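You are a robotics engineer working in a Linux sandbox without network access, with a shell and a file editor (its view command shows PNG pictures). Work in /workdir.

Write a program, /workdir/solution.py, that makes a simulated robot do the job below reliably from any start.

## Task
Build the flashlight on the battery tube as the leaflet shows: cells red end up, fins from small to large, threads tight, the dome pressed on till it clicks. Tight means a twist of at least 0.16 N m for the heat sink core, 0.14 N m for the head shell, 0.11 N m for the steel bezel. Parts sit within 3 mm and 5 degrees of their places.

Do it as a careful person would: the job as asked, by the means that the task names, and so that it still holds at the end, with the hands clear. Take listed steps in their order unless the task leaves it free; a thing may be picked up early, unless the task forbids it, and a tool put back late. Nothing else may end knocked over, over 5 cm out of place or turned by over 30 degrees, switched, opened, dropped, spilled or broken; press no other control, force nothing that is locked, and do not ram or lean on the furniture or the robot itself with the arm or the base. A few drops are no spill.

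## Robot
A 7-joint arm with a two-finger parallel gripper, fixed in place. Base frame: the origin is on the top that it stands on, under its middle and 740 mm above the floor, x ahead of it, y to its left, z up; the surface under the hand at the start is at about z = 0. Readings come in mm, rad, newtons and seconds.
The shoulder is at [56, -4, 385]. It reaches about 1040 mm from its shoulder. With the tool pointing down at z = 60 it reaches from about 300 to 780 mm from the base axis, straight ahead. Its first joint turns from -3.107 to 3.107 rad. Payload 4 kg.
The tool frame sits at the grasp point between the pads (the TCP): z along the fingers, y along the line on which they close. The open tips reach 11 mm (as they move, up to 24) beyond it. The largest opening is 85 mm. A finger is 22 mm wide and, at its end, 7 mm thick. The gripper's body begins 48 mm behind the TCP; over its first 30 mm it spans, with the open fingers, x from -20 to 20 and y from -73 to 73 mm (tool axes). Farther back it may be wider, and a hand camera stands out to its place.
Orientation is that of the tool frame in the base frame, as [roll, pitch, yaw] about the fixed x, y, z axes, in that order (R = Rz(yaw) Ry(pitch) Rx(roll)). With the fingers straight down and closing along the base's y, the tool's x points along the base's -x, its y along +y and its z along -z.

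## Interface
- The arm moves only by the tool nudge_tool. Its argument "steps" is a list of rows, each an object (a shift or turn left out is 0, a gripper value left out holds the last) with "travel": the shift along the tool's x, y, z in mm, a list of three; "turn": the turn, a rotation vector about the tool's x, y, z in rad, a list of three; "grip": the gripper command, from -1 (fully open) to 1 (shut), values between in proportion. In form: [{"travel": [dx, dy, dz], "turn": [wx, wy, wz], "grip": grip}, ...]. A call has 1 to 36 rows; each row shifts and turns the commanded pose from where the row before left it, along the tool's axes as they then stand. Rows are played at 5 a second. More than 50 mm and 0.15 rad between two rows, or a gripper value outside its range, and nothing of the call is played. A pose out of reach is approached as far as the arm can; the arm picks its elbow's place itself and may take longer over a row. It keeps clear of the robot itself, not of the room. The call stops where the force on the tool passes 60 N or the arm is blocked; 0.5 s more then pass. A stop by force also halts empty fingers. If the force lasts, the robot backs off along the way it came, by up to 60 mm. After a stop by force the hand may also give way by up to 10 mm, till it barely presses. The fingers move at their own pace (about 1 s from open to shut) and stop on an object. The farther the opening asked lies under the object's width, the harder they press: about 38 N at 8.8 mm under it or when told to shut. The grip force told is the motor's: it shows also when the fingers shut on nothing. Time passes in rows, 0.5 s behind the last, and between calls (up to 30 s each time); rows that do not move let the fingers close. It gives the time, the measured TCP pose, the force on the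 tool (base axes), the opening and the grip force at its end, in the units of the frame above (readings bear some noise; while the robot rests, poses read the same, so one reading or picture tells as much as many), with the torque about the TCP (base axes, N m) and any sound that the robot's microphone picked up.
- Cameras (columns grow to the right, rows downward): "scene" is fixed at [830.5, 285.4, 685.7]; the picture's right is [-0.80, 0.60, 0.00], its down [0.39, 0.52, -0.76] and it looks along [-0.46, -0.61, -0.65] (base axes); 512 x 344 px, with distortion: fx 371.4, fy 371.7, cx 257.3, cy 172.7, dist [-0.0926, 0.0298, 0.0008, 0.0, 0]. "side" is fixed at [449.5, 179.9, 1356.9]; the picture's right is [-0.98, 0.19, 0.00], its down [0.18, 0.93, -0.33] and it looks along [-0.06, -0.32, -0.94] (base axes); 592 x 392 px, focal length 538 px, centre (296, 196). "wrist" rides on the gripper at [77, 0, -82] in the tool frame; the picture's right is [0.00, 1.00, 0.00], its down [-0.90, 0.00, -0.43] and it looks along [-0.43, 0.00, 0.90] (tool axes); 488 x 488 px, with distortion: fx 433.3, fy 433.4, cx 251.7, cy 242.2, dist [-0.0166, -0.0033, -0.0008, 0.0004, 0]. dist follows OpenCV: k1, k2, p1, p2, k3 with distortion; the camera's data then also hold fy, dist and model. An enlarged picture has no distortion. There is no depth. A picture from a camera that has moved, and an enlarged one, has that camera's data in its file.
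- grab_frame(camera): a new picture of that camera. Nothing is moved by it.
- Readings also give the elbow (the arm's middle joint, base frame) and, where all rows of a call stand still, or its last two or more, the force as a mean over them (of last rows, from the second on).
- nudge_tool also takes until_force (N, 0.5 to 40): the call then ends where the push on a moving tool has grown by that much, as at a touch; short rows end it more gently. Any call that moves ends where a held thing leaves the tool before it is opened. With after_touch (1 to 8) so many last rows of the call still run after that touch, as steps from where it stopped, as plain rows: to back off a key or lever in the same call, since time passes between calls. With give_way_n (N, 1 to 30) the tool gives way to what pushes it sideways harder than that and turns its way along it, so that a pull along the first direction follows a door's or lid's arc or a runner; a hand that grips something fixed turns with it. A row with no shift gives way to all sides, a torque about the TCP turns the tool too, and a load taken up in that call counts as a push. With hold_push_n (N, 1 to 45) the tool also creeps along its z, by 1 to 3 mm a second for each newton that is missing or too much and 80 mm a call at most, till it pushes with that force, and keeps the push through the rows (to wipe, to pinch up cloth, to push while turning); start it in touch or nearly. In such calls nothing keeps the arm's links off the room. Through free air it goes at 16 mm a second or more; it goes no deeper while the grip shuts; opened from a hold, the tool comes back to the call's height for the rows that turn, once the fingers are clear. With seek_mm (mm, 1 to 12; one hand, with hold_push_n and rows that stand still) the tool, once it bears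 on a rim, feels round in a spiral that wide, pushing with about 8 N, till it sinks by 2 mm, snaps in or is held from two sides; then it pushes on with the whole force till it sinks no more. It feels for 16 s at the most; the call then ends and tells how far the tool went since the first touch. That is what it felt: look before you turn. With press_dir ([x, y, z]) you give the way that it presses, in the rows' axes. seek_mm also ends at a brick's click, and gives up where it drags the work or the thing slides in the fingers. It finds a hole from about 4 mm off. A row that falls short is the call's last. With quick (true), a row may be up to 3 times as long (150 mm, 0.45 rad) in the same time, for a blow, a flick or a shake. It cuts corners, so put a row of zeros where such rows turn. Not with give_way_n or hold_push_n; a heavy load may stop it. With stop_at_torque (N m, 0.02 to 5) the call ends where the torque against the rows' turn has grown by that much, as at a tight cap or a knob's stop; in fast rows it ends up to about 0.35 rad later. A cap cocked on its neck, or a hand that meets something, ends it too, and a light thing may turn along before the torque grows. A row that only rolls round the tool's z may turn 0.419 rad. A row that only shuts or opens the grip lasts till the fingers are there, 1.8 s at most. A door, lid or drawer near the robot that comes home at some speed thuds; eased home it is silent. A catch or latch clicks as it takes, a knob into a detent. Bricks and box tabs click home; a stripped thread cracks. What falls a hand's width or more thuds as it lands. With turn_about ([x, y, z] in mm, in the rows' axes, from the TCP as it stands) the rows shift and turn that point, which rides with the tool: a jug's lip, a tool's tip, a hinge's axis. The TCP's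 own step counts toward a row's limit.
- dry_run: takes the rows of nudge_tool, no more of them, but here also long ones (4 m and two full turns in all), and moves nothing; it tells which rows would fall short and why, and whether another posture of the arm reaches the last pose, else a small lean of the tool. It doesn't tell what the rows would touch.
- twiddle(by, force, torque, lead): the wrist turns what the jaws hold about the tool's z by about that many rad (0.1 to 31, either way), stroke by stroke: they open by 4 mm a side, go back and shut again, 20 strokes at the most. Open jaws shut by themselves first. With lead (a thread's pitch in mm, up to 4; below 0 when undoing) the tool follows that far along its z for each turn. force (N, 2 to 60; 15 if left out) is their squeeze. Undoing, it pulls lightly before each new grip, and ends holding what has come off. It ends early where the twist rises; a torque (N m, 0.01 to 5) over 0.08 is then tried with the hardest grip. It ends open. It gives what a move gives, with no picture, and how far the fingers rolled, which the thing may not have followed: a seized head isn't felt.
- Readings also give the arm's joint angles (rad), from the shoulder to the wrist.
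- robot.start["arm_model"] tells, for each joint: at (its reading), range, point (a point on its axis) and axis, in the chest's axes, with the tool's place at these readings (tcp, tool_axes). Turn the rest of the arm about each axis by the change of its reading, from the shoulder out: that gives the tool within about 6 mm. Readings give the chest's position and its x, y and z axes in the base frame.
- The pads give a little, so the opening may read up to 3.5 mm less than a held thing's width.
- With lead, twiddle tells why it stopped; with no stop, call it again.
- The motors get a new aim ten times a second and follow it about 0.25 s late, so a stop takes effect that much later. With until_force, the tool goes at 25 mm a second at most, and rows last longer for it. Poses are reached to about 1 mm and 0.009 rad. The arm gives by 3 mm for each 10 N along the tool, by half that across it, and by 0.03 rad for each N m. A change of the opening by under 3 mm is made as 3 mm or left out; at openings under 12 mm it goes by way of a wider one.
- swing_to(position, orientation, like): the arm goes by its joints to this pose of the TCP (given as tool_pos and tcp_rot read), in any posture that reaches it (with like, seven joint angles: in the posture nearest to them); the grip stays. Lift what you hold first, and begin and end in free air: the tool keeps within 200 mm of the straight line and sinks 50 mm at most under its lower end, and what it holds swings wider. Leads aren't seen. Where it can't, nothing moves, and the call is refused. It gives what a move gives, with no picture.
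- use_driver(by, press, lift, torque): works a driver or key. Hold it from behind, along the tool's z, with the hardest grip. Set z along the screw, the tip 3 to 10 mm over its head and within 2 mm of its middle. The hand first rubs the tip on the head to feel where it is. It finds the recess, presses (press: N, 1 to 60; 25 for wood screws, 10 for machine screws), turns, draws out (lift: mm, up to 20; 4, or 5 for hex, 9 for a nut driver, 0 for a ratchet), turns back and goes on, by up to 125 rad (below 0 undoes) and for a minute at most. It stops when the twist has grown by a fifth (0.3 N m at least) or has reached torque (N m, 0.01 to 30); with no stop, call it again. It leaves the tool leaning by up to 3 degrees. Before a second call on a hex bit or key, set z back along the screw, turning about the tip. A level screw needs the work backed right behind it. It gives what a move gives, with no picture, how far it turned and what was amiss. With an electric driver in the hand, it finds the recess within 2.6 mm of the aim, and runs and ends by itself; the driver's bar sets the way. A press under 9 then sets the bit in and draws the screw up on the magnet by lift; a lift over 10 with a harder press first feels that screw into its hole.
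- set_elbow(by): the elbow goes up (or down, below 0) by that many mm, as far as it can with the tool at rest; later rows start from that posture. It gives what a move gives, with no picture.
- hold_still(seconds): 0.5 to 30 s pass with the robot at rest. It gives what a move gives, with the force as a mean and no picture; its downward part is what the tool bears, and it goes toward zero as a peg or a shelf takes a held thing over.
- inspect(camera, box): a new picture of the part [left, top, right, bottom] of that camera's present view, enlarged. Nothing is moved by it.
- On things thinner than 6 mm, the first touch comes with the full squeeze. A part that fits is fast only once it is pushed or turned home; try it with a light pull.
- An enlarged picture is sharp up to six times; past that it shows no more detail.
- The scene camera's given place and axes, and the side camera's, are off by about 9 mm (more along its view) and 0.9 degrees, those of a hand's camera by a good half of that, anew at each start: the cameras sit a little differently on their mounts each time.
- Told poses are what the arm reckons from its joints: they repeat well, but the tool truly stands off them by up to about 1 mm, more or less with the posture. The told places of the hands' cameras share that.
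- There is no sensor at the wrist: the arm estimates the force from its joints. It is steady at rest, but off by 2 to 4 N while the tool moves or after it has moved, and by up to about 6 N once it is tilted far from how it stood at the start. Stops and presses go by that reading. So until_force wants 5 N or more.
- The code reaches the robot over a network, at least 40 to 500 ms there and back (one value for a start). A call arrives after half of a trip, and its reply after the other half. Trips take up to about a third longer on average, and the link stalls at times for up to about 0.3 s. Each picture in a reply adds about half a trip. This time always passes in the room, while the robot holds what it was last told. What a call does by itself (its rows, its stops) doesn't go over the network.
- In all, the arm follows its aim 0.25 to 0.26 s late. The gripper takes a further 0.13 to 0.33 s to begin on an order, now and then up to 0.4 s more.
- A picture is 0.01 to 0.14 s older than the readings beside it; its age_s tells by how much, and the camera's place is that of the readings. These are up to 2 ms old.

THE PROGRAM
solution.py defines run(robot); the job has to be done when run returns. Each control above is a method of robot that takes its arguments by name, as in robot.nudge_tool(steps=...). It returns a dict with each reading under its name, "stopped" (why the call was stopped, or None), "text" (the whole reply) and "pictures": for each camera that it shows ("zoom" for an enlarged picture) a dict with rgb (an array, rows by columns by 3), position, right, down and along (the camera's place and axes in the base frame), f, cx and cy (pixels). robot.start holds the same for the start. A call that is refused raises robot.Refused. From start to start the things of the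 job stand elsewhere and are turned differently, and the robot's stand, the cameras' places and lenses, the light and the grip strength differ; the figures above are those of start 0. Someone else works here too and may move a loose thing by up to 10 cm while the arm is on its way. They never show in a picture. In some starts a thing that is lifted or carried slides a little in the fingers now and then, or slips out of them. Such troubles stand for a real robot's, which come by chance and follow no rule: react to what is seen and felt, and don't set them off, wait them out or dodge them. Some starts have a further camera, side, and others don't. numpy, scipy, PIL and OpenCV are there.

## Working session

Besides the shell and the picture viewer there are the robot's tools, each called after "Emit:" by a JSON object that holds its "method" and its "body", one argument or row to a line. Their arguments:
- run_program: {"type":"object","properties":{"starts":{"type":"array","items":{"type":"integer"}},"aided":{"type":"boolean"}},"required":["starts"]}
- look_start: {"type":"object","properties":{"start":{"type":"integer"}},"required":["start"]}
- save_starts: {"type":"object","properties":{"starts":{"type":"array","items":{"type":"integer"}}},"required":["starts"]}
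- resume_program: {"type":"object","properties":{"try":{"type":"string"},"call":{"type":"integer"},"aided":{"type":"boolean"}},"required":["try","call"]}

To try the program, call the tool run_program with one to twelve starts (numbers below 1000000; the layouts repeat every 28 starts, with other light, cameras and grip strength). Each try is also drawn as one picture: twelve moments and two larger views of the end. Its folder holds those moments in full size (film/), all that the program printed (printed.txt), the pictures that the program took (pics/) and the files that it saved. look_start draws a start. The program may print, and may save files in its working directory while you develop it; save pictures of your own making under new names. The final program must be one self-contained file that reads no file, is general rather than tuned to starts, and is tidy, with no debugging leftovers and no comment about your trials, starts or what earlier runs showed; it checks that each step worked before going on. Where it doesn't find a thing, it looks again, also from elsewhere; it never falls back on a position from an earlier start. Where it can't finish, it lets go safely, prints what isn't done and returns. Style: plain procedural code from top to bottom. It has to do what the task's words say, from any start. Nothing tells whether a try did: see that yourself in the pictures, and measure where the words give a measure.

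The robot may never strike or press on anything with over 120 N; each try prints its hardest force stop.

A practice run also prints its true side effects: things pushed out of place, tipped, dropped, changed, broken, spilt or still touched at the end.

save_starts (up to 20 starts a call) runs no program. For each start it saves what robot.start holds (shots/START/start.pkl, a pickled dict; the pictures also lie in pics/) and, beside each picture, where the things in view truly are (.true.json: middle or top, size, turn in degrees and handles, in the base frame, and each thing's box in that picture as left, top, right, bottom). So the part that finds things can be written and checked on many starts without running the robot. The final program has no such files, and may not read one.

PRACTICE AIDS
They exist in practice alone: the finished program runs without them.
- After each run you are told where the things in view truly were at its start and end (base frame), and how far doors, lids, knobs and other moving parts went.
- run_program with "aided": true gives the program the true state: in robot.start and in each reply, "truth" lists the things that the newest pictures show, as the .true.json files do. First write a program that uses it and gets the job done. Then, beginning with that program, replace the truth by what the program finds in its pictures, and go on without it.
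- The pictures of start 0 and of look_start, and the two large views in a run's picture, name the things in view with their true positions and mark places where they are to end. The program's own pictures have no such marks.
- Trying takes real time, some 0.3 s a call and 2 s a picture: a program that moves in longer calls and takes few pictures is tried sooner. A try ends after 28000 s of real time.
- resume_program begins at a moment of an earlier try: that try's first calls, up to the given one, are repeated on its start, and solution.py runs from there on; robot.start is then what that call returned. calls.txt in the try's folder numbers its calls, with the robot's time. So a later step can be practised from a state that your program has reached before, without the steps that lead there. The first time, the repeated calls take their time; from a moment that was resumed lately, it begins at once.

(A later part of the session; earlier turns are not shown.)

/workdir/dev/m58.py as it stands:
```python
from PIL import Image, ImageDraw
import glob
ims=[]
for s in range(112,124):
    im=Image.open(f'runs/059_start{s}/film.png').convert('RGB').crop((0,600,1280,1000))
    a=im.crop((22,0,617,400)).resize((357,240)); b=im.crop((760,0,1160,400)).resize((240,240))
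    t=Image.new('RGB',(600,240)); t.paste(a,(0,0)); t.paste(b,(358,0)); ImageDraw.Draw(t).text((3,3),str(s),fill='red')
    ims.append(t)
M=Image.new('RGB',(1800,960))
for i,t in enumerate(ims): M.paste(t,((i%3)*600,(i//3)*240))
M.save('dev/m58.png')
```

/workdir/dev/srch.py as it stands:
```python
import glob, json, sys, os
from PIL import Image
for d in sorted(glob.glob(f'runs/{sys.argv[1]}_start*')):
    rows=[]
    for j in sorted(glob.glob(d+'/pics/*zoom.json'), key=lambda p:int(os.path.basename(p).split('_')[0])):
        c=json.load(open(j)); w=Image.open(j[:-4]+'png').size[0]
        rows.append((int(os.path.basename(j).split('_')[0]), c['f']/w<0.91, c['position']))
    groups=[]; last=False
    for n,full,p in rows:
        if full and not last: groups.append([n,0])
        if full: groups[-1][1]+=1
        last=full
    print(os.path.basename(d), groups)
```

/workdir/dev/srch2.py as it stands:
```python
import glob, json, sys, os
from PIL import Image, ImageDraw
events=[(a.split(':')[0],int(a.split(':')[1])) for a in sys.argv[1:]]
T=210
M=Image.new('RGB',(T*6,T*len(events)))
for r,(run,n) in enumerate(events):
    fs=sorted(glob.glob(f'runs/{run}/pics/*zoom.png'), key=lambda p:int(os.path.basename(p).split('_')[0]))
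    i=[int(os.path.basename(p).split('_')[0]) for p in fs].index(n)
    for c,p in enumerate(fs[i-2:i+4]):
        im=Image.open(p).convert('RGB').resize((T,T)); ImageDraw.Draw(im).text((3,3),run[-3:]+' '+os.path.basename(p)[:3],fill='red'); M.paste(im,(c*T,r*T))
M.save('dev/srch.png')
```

View /workdir/dev/m58.png

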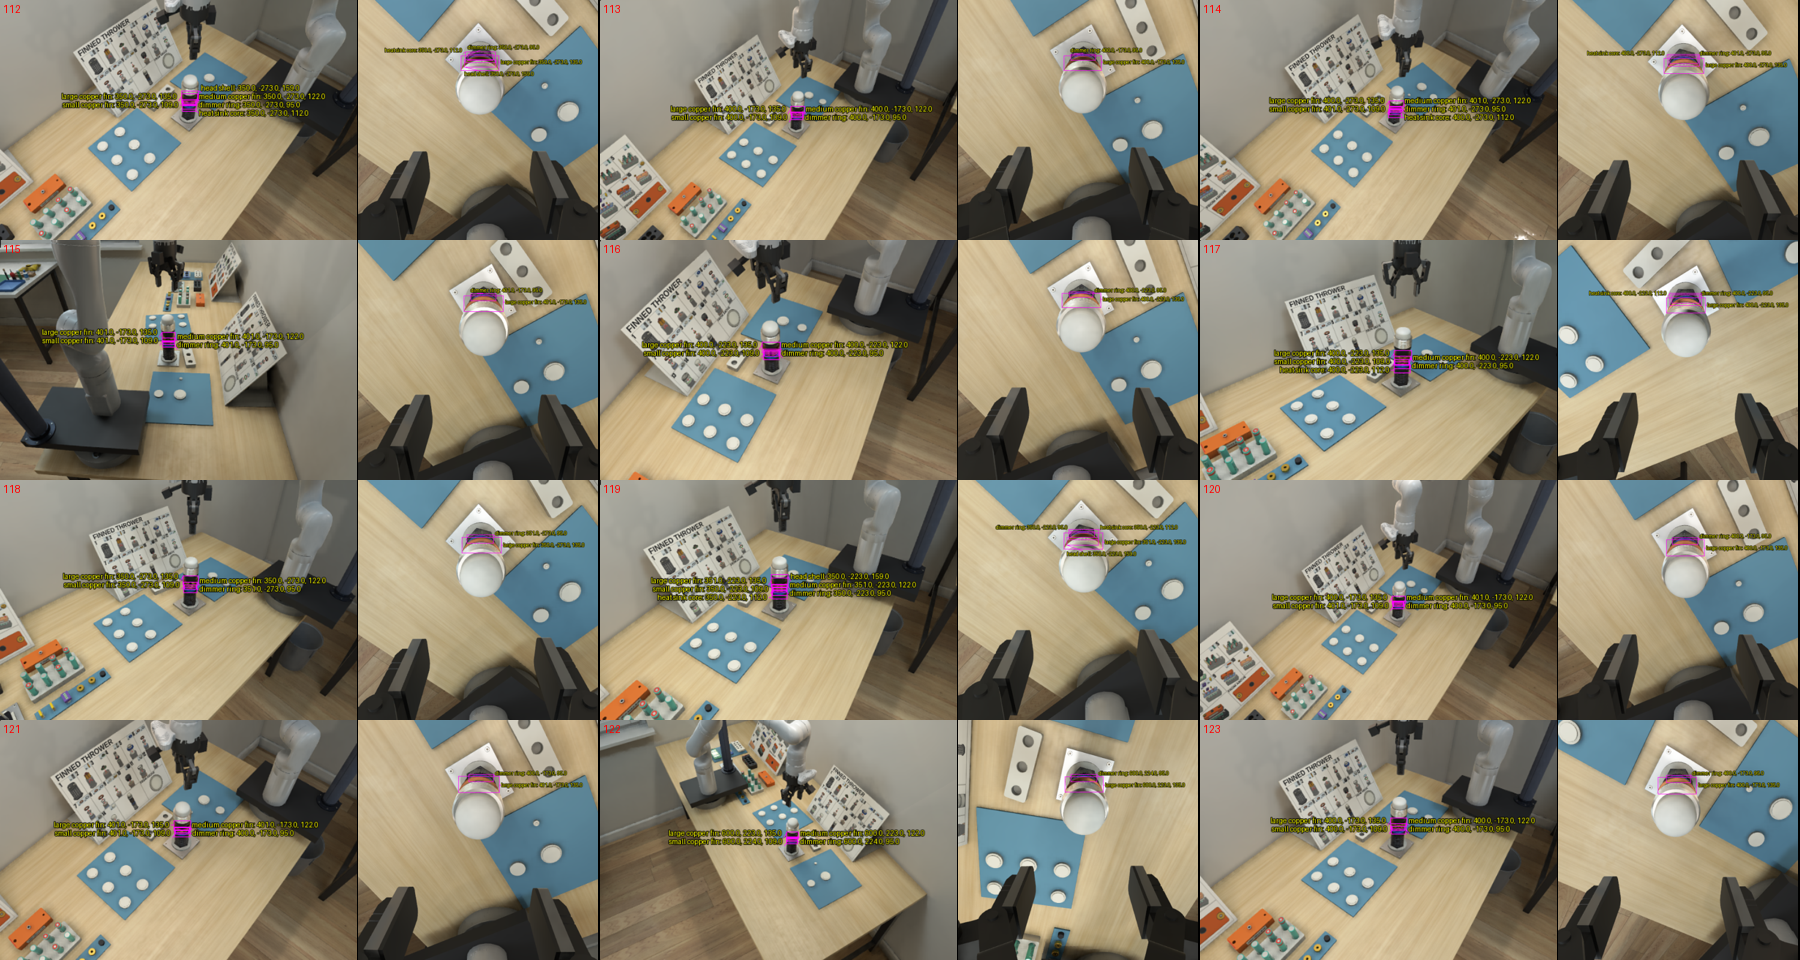

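Emit:
{"method": "run_program", "body": {
  "starts": [124,125,126,127]
}}

```text
start 124: the program ran to its end; ended at 1302 s after 601 calls; force stops 0; side effects: none; picture: runs/060_start124/film.png
truly, at the start (base frame, mm): yellow cell middle [249.0, 489.0, 33.0], turned -29.0 degrees; yellow cell middle [526.0, 467.0, 33.0], turned -114.0 degrees; yellow cell middle [588.0, 348.0, 33.0], turned -5.0 degrees; driver board middle [155.0, 346.0, 7.0], turned -165.0 degrees; dimmer ring middle [137.0, 435.0, 5.0], turned -155.0 degrees; spacer ring middle [251.0, 251.0, 17.0], turned 0.0 degrees; small copper fin middle [335.0, 333.0, 18.0], turned 0.0 degrees; spacer ring middle [251.0, 333.0, 17.0], turned 0.0 degrees; medium copper fin middle [335.0, 415.0, 18.0], turned 0.0 degrees; spacer ring middle [251.0, 415.0, 17.0], turned 0.0 degrees; large copper fin middle [335.0, 251.0, 18.0], turned 0.0 degrees; led pill middle [421.0, 168.0, 7.0], turned -14.0 degrees; centring ring middle [681.0, 333.0, 17.0], turned 0.0 degrees; reflector middle [612.0, 67.0, 16.0], turned 179.0 degrees; glow gasket middle [765.0, 333.0, 15.0], turned 0.0 degrees; domed lens middle [765.0, 251.0, 19.0], turned 0.0 degrees
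truly, at the end (base frame, mm): yellow cell middle [562.0, 274.0, 49.0], turned -53.0 degrees; yellow cell middle [545.0, 262.0, 49.0], turned -124.0 degrees; yellow cell middle [544.0, 282.0, 49.0], turned -2.0 degrees; driver board middle [551.0, 273.0, 88.0], turned 146.0 degrees; dimmer ring middle [551.0, 273.0, 95.0], turned 161.0 degrees; spacer ring middle [550.0, 272.0, 128.0], turned -32.0 degrees; small copper fin middle [550.0, 273.0, 109.0], turned -17.0 degrees; spacer ring middle [551.0, 273.0, 102.0], turned -23.0 degrees; medium copper fin middle [551.0, 273.0, 122.0], turned -22.0 degrees; spacer ring middle [550.0, 272.0, 115.0], turned -30.0 degrees; large copper fin middle [550.0, 273.0, 135.0], turned -9.0 degrees; led pill middle [551.0, 273.0, 150.0], turned -8.0 degrees; reflector middle [550.0, 273.0, 170.0], turned -146.0 degrees; glow gasket middle [551.0, 273.0, 187.0], turned -36.0 degrees; domed lens middle [550.0, 273.0, 193.0], turned 7.0 degrees; heat sink core middle [550.0, 273.0, 112.0], turned -30.0 degrees
Done: every part is seated, the threads are tight and the dome has clicked.

start 125: the program ran to its end; ended at 1331 s after 682 calls; force stops 0; side effects: none; picture: runs/060_start125/film.png
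truly, at the start (base frame, mm): yellow cell middle [448.0, -298.0, 38.0], turned 180.0 degrees; yellow cell middle [465.0, -335.0, 33.0], turned 178.0 degrees; yellow cell middle [352.0, -298.0, 38.0], turned -100.0 degrees; driver board middle [536.0, -52.0, 7.0], turned -167.0 degrees; dimmer ring middle [531.0, -219.0, 11.0], turned -147.0 degrees; spacer ring middle [716.0, -158.0, 17.0], turned -178.0 degrees; small copper fin middle [635.0, -243.0, 18.0], turned -178.0 degrees; spacer ring middle [719.0, -240.0, 17.0], turned -178.0 degrees; medium copper fin middle [637.0, -325.0, 18.0], turned -178.0 degrees; spacer ring middle [721.0, -322.0, 17.0], turned -178.0 degrees; large copper fin middle [632.0, -161.0, 18.0], turned -178.0 degrees; led pill middle [339.0, -181.0, 12.0], turned -78.0 degrees; centring ring middle [269.0, -233.0, 17.0], turned -180.0 degrees; reflector middle [-18.0, -192.0, 16.0], turned -178.0 degrees; glow gasket middle [185.0, -233.0, 15.0], turned -180.0 degrees; domed lens middle [185.0, -151.0, 19.0], turned -180.0 degrees
truly, at the end (base frame, mm): yellow cell middle [406.0, -183.0, 49.0], turned -156.0 degrees; yellow cell middle [389.0, -173.0, 49.0], turned -161.0 degrees; yellow cell middle [406.0, -162.0, 49.0], turned -121.0 degrees; driver board middle [401.0, -173.0, 88.0], turned 169.0 degrees; dimmer ring middle [400.0, -173.0, 95.0], turned -155.0 degrees; spacer ring middle [401.0, -173.0, 115.0], turned 164.0 degrees; small copper fin middle [400.0, -173.0, 109.0], turned 171.0 degrees; spacer ring middle [400.0, -173.0, 128.0], turned 168.0 degrees; medium copper fin middle [401.0, -173.0, 122.0], turned 178.0 degrees; spacer ring middle [400.0, -173.0, 102.0], turned 174.0 degrees; large copper fin middle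 [400.0, -173.0, 135.0], turned 165.0 degrees; led pill middle [400.0, -173.0, 150.0], turned -71.0 degrees; centring ring middle [400.0, -173.0, 157.0], turned -172.0 degrees; reflector middle [400.0, -173.0, 170.0], turned -98.0 degrees; glow gasket middle [400.0, -173.0, 187.0], turned -41.0 degrees; domed lens middle [400.0, -173.0, 193.0], turned -166.0 degrees
Done: every part is seated, the threads are tight and the dome has clicked.

start 126: the program ran to its end; ended at 1142 s after 568 calls; force stops 0; side effects: none; picture: runs/060_start126/film.png
truly, at the start (base frame, mm): yellow cell middle [433.0, -271.0, 33.0], turned 2.0 degrees; yellow cell middle [403.0, -330.0, 38.0], turned -143.0 degrees; yellow cell middle [348.0, -248.0, 33.0], turned 25.0 degrees; driver board middle [367.0, -89.0, 7.0], turned -137.0 degrees; dimmer ring middle [551.0, -258.0, 11.0], turned -172.0 degrees; spacer ring middle [706.0, -154.0, 17.0], turned -172.0 degrees; small copper fin middle [634.0, -247.0, 18.0], turned -172.0 degrees; spacer ring middle [717.0, -235.0, 17.0], turned -172.0 degrees; medium copper fin middle [645.0, -328.0, 18.0], turned -172.0 degrees; spacer ring middle [728.0, -316.0, 17.0], turned -172.0 degrees; large copper fin middle [622.0, -166.0, 18.0], turned -172.0 degrees; led pill middle [352.0, -11.0, 7.0], turned -2.0 degrees; centring ring middle [269.0, -233.0, 17.0], turned -180.0 degrees; reflector middle [-42.0, -231.0, 16.0], turned 125.0 degrees; glow gasket middle [185.0, -233.0, 15.0], turned -180.0 degrees; domed lens middle [185.0, -151.0, 19.0], turned -180.0 degrees
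truly, at the end (base frame, mm): yellow cell middle [389.0, -173.0, 49.0], turned 4.0 degrees; yellow cell middle [406.0, -183.0, 49.0], turned -118.0 degrees; yellow cell middle [405.0, -163.0, 49.0], turned 25.0 degrees; driver board middle [401.0, -172.0, 88.0], turned -138.0 degrees; dimmer ring middle [400.0, -173.0, 95.0], turned -177.0 degrees; spacer ring middle [400.0, -173.0, 115.0], turned 168.0 degrees; small copper fin middle [400.0, -173.0, 109.0], turned 175.0 degrees; spacer ring middle [400.0, -173.0, 102.0], turned 175.0 degrees; medium copper fin middle [400.0, -173.0, 122.0], turned -175.0 degrees; spacer ring middle [400.0, -173.0, 128.0], turned -178.0 degrees; large copper fin middle [400.0, -173.0, 135.0], turned 165.0 degrees; led pill middle [400.0, -173.0, 150.0], turned -31.0 degrees; centring ring middle [400.0, -173.0, 157.0], turned -155.0 degrees; reflector middle [400.0, -173.0, 170.0], turned -151.0 degrees; glow gasket middle [400.0, -173.0, 187.0], turned -174.0 degrees; domed lens middle [400.0, -173.0, 193.0], turned -153.0 degrees
Done: every part is seated, the threads are tight and the dome has clicked.

start 127: the program ran to its end; ended at 1528 s after 626 calls; force stops 0; side effects: none; picture: runs/060_start127/film.png
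truly, at the start (base frame, mm): yellow cell middle [395.0, -430.0, 38.0], turned 167.0 degrees; yellow cell middle [409.0, -363.0, 33.0], turned -28.0 degrees; yellow cell middle [302.0, -409.0, 38.0], turned -113.0 degrees; driver board middle [460.0, -136.0, 7.0], turned 127.0 degrees; dimmer ring middle [680.0, -515.0, 5.0], turned -131.0 degrees; spacer ring middle [649.0, -251.0, 17.0], turned -180.0 degrees; small copper fin middle [565.0, -333.0, 18.0], turned -180.0 degrees; spacer ring middle [649.0, -333.0, 17.0], turned -180.0 degrees; medium copper fin middle [565.0, -415.0, 18.0], turned -180.0 degrees; spacer ring middle [649.0, -415.0, 17.0], turned -180.0 degrees; large copper fin middle [565.0, -251.0, 18.0], turned -180.0 degrees; led pill middle [379.0, -159.0, 7.0], turned 3.0 degrees; centring ring middle [192.0, -253.0, 17.0], turned -169.0 degrees; reflector middle [175.0, -341.0, 22.0], turned 5.0 degrees; glow gasket middle [109.0, -269.0, 15.0], turned -169.0 degrees; domed lens middle [94.0, -188.0, 19.0], turned -169.0 degrees
truly, at the end (base frame, mm): yellow cell middle [356.0, -282.0, 49.0], turned 175.0 degrees; yellow cell middle [339.0, -273.0, 49.0], turned -33.0 degrees; yellow cell middle [356.0, -263.0, 49.0], turned -157.0 degrees; driver board middle [350.0, -273.0, 88.0], turned 100.0 degrees; dimmer ring middle [351.0, -273.0, 95.0], turned -149.0 degrees; spacer ring middle [350.0, -272.0, 115.0], turned 154.0 degrees; small copper fin middle [350.0, -273.0, 109.0], turned 165.0 degrees; spacer ring middle [350.0, -273.0, 102.0], turned 164.0 degrees; medium copper fin middle [350.0, -273.0, 122.0], turned 171.0 degrees; spacer ring middle [350.0, -272.0, 128.0], turned 167.0 degrees; large copper fin middle [350.0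, -273.0, 135.0], turned 159.0 degrees; led pill middle [350.0, -273.0, 150.0], turned -22.0 degrees; centring ring middle [350.0, -273.0, 157.0], turned -149.0 degrees; reflector middle [350.0, -273.0, 170.0], turned 38.0 degrees; glow gasket middle [350.0, -273.0, 187.0], turned 46.0 degrees; domed lens middle [350.0, -274.0, 193.0], turned -143.0 degrees
Done: every part is seated, the threads are tight and the dome has clicked.
```

```bash
cd /workdir; sed -i 's/^T=210/T=150/' dev/srch2.py; dev/py dev/srch2.py 059_start113:506 059_start115:487 059_start117:161 059_start117:237 059_start117:478 059_start120:140 059_start120:168 059_start120:238 059_start120:357 059_start120:714 059_start122:315 059_start122:455
```

```text
(no output)
```

View /workdir/dev/srch.png

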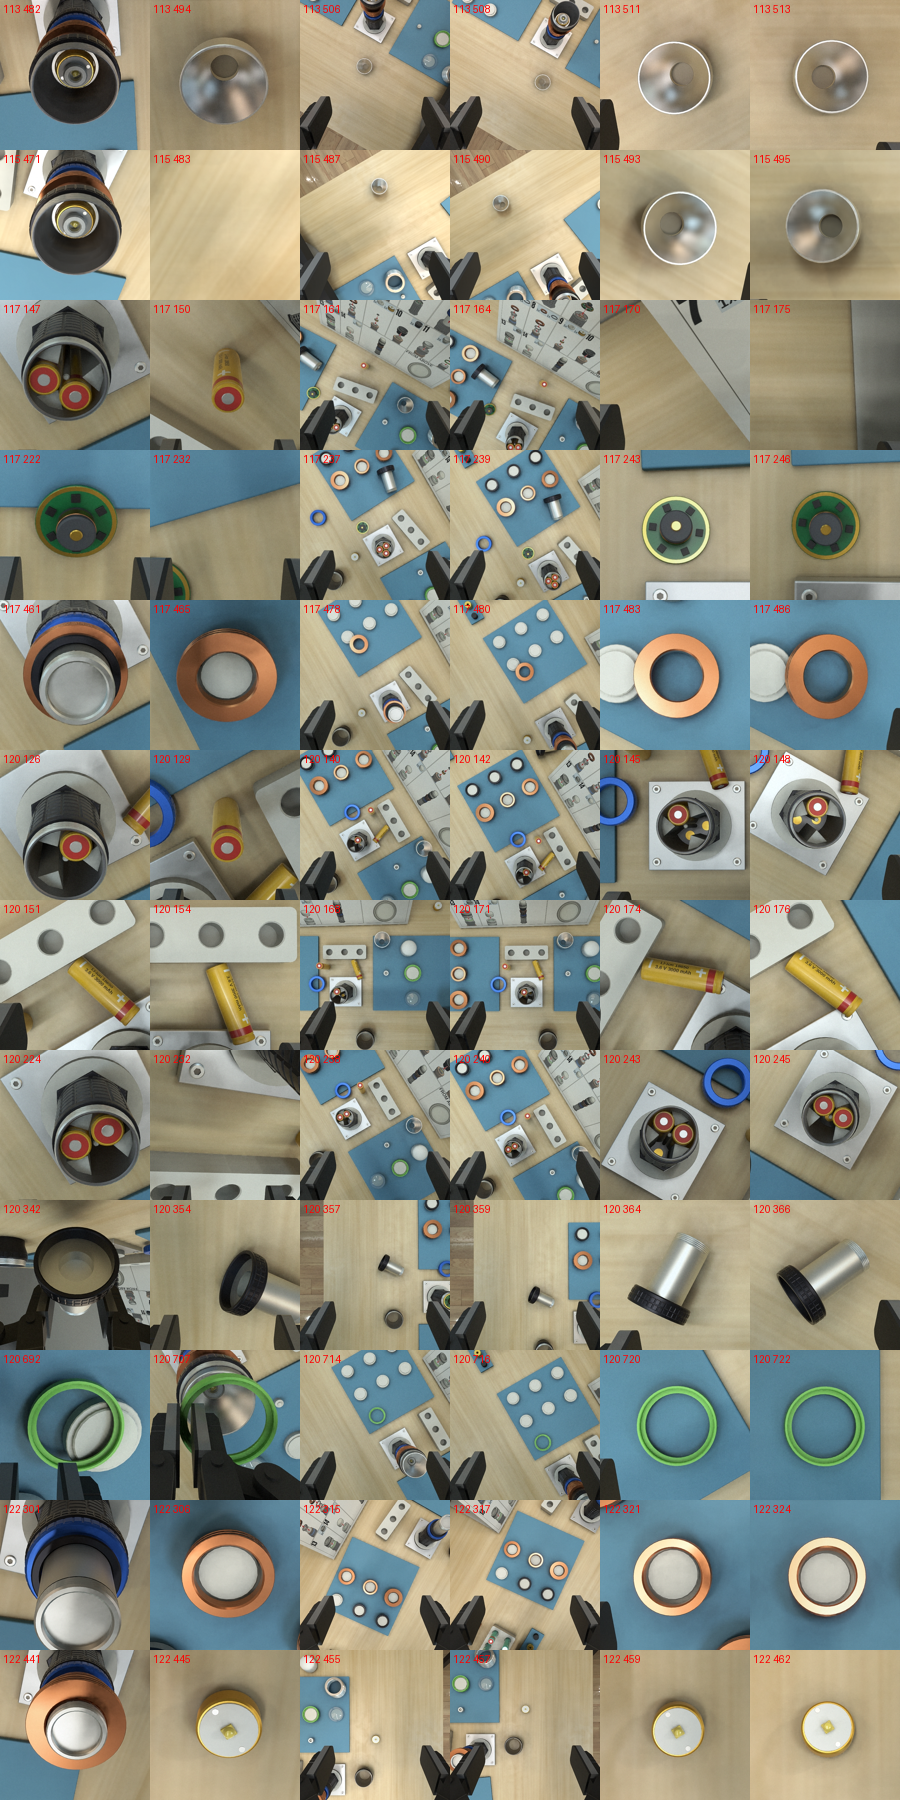

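```bash
cd /workdir; cmp solution.py runs/060_start127/solution.py && echo same file; sed -i 's/range(112,124)/range(124,128)/; s/059_start/060_start/; s/(1800,960)/(1200,480)/; s/(i%3)\*600,(i\/\/3)\*240/(i%2)*600,(i\/\/2)*240/' dev/m58.py; dev/py dev/m58.py; dev/py dev/srch.py 060; for s in $(seq 124 127); do echo -n "$s:$(grep -c twiddle runs/060_start$s/calls.txt) "; done; echo; grep -n "open(\|truth\|pickle\|trace" solution.py
```

```text
same file
060_start124 [[61, 10], [566, 2]]
060_start125 [[115, 10], [258, 1]]
060_start126 [[66, 10], [362, 2]]
060_start127 [[69, 10], [615, 2]]
124:6 125:6 126:6 127:6 
```

View /workdir/dev/m58.png

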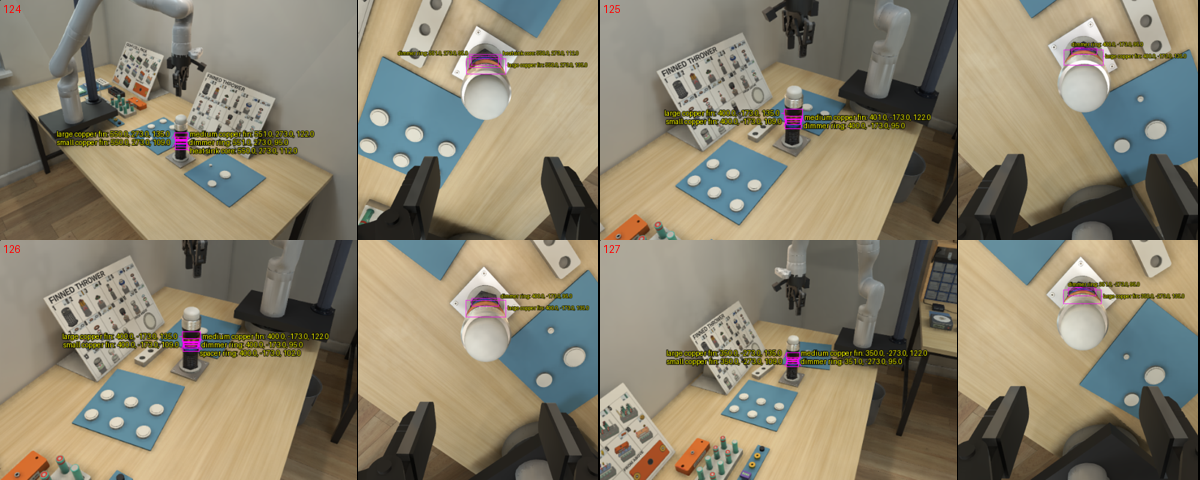

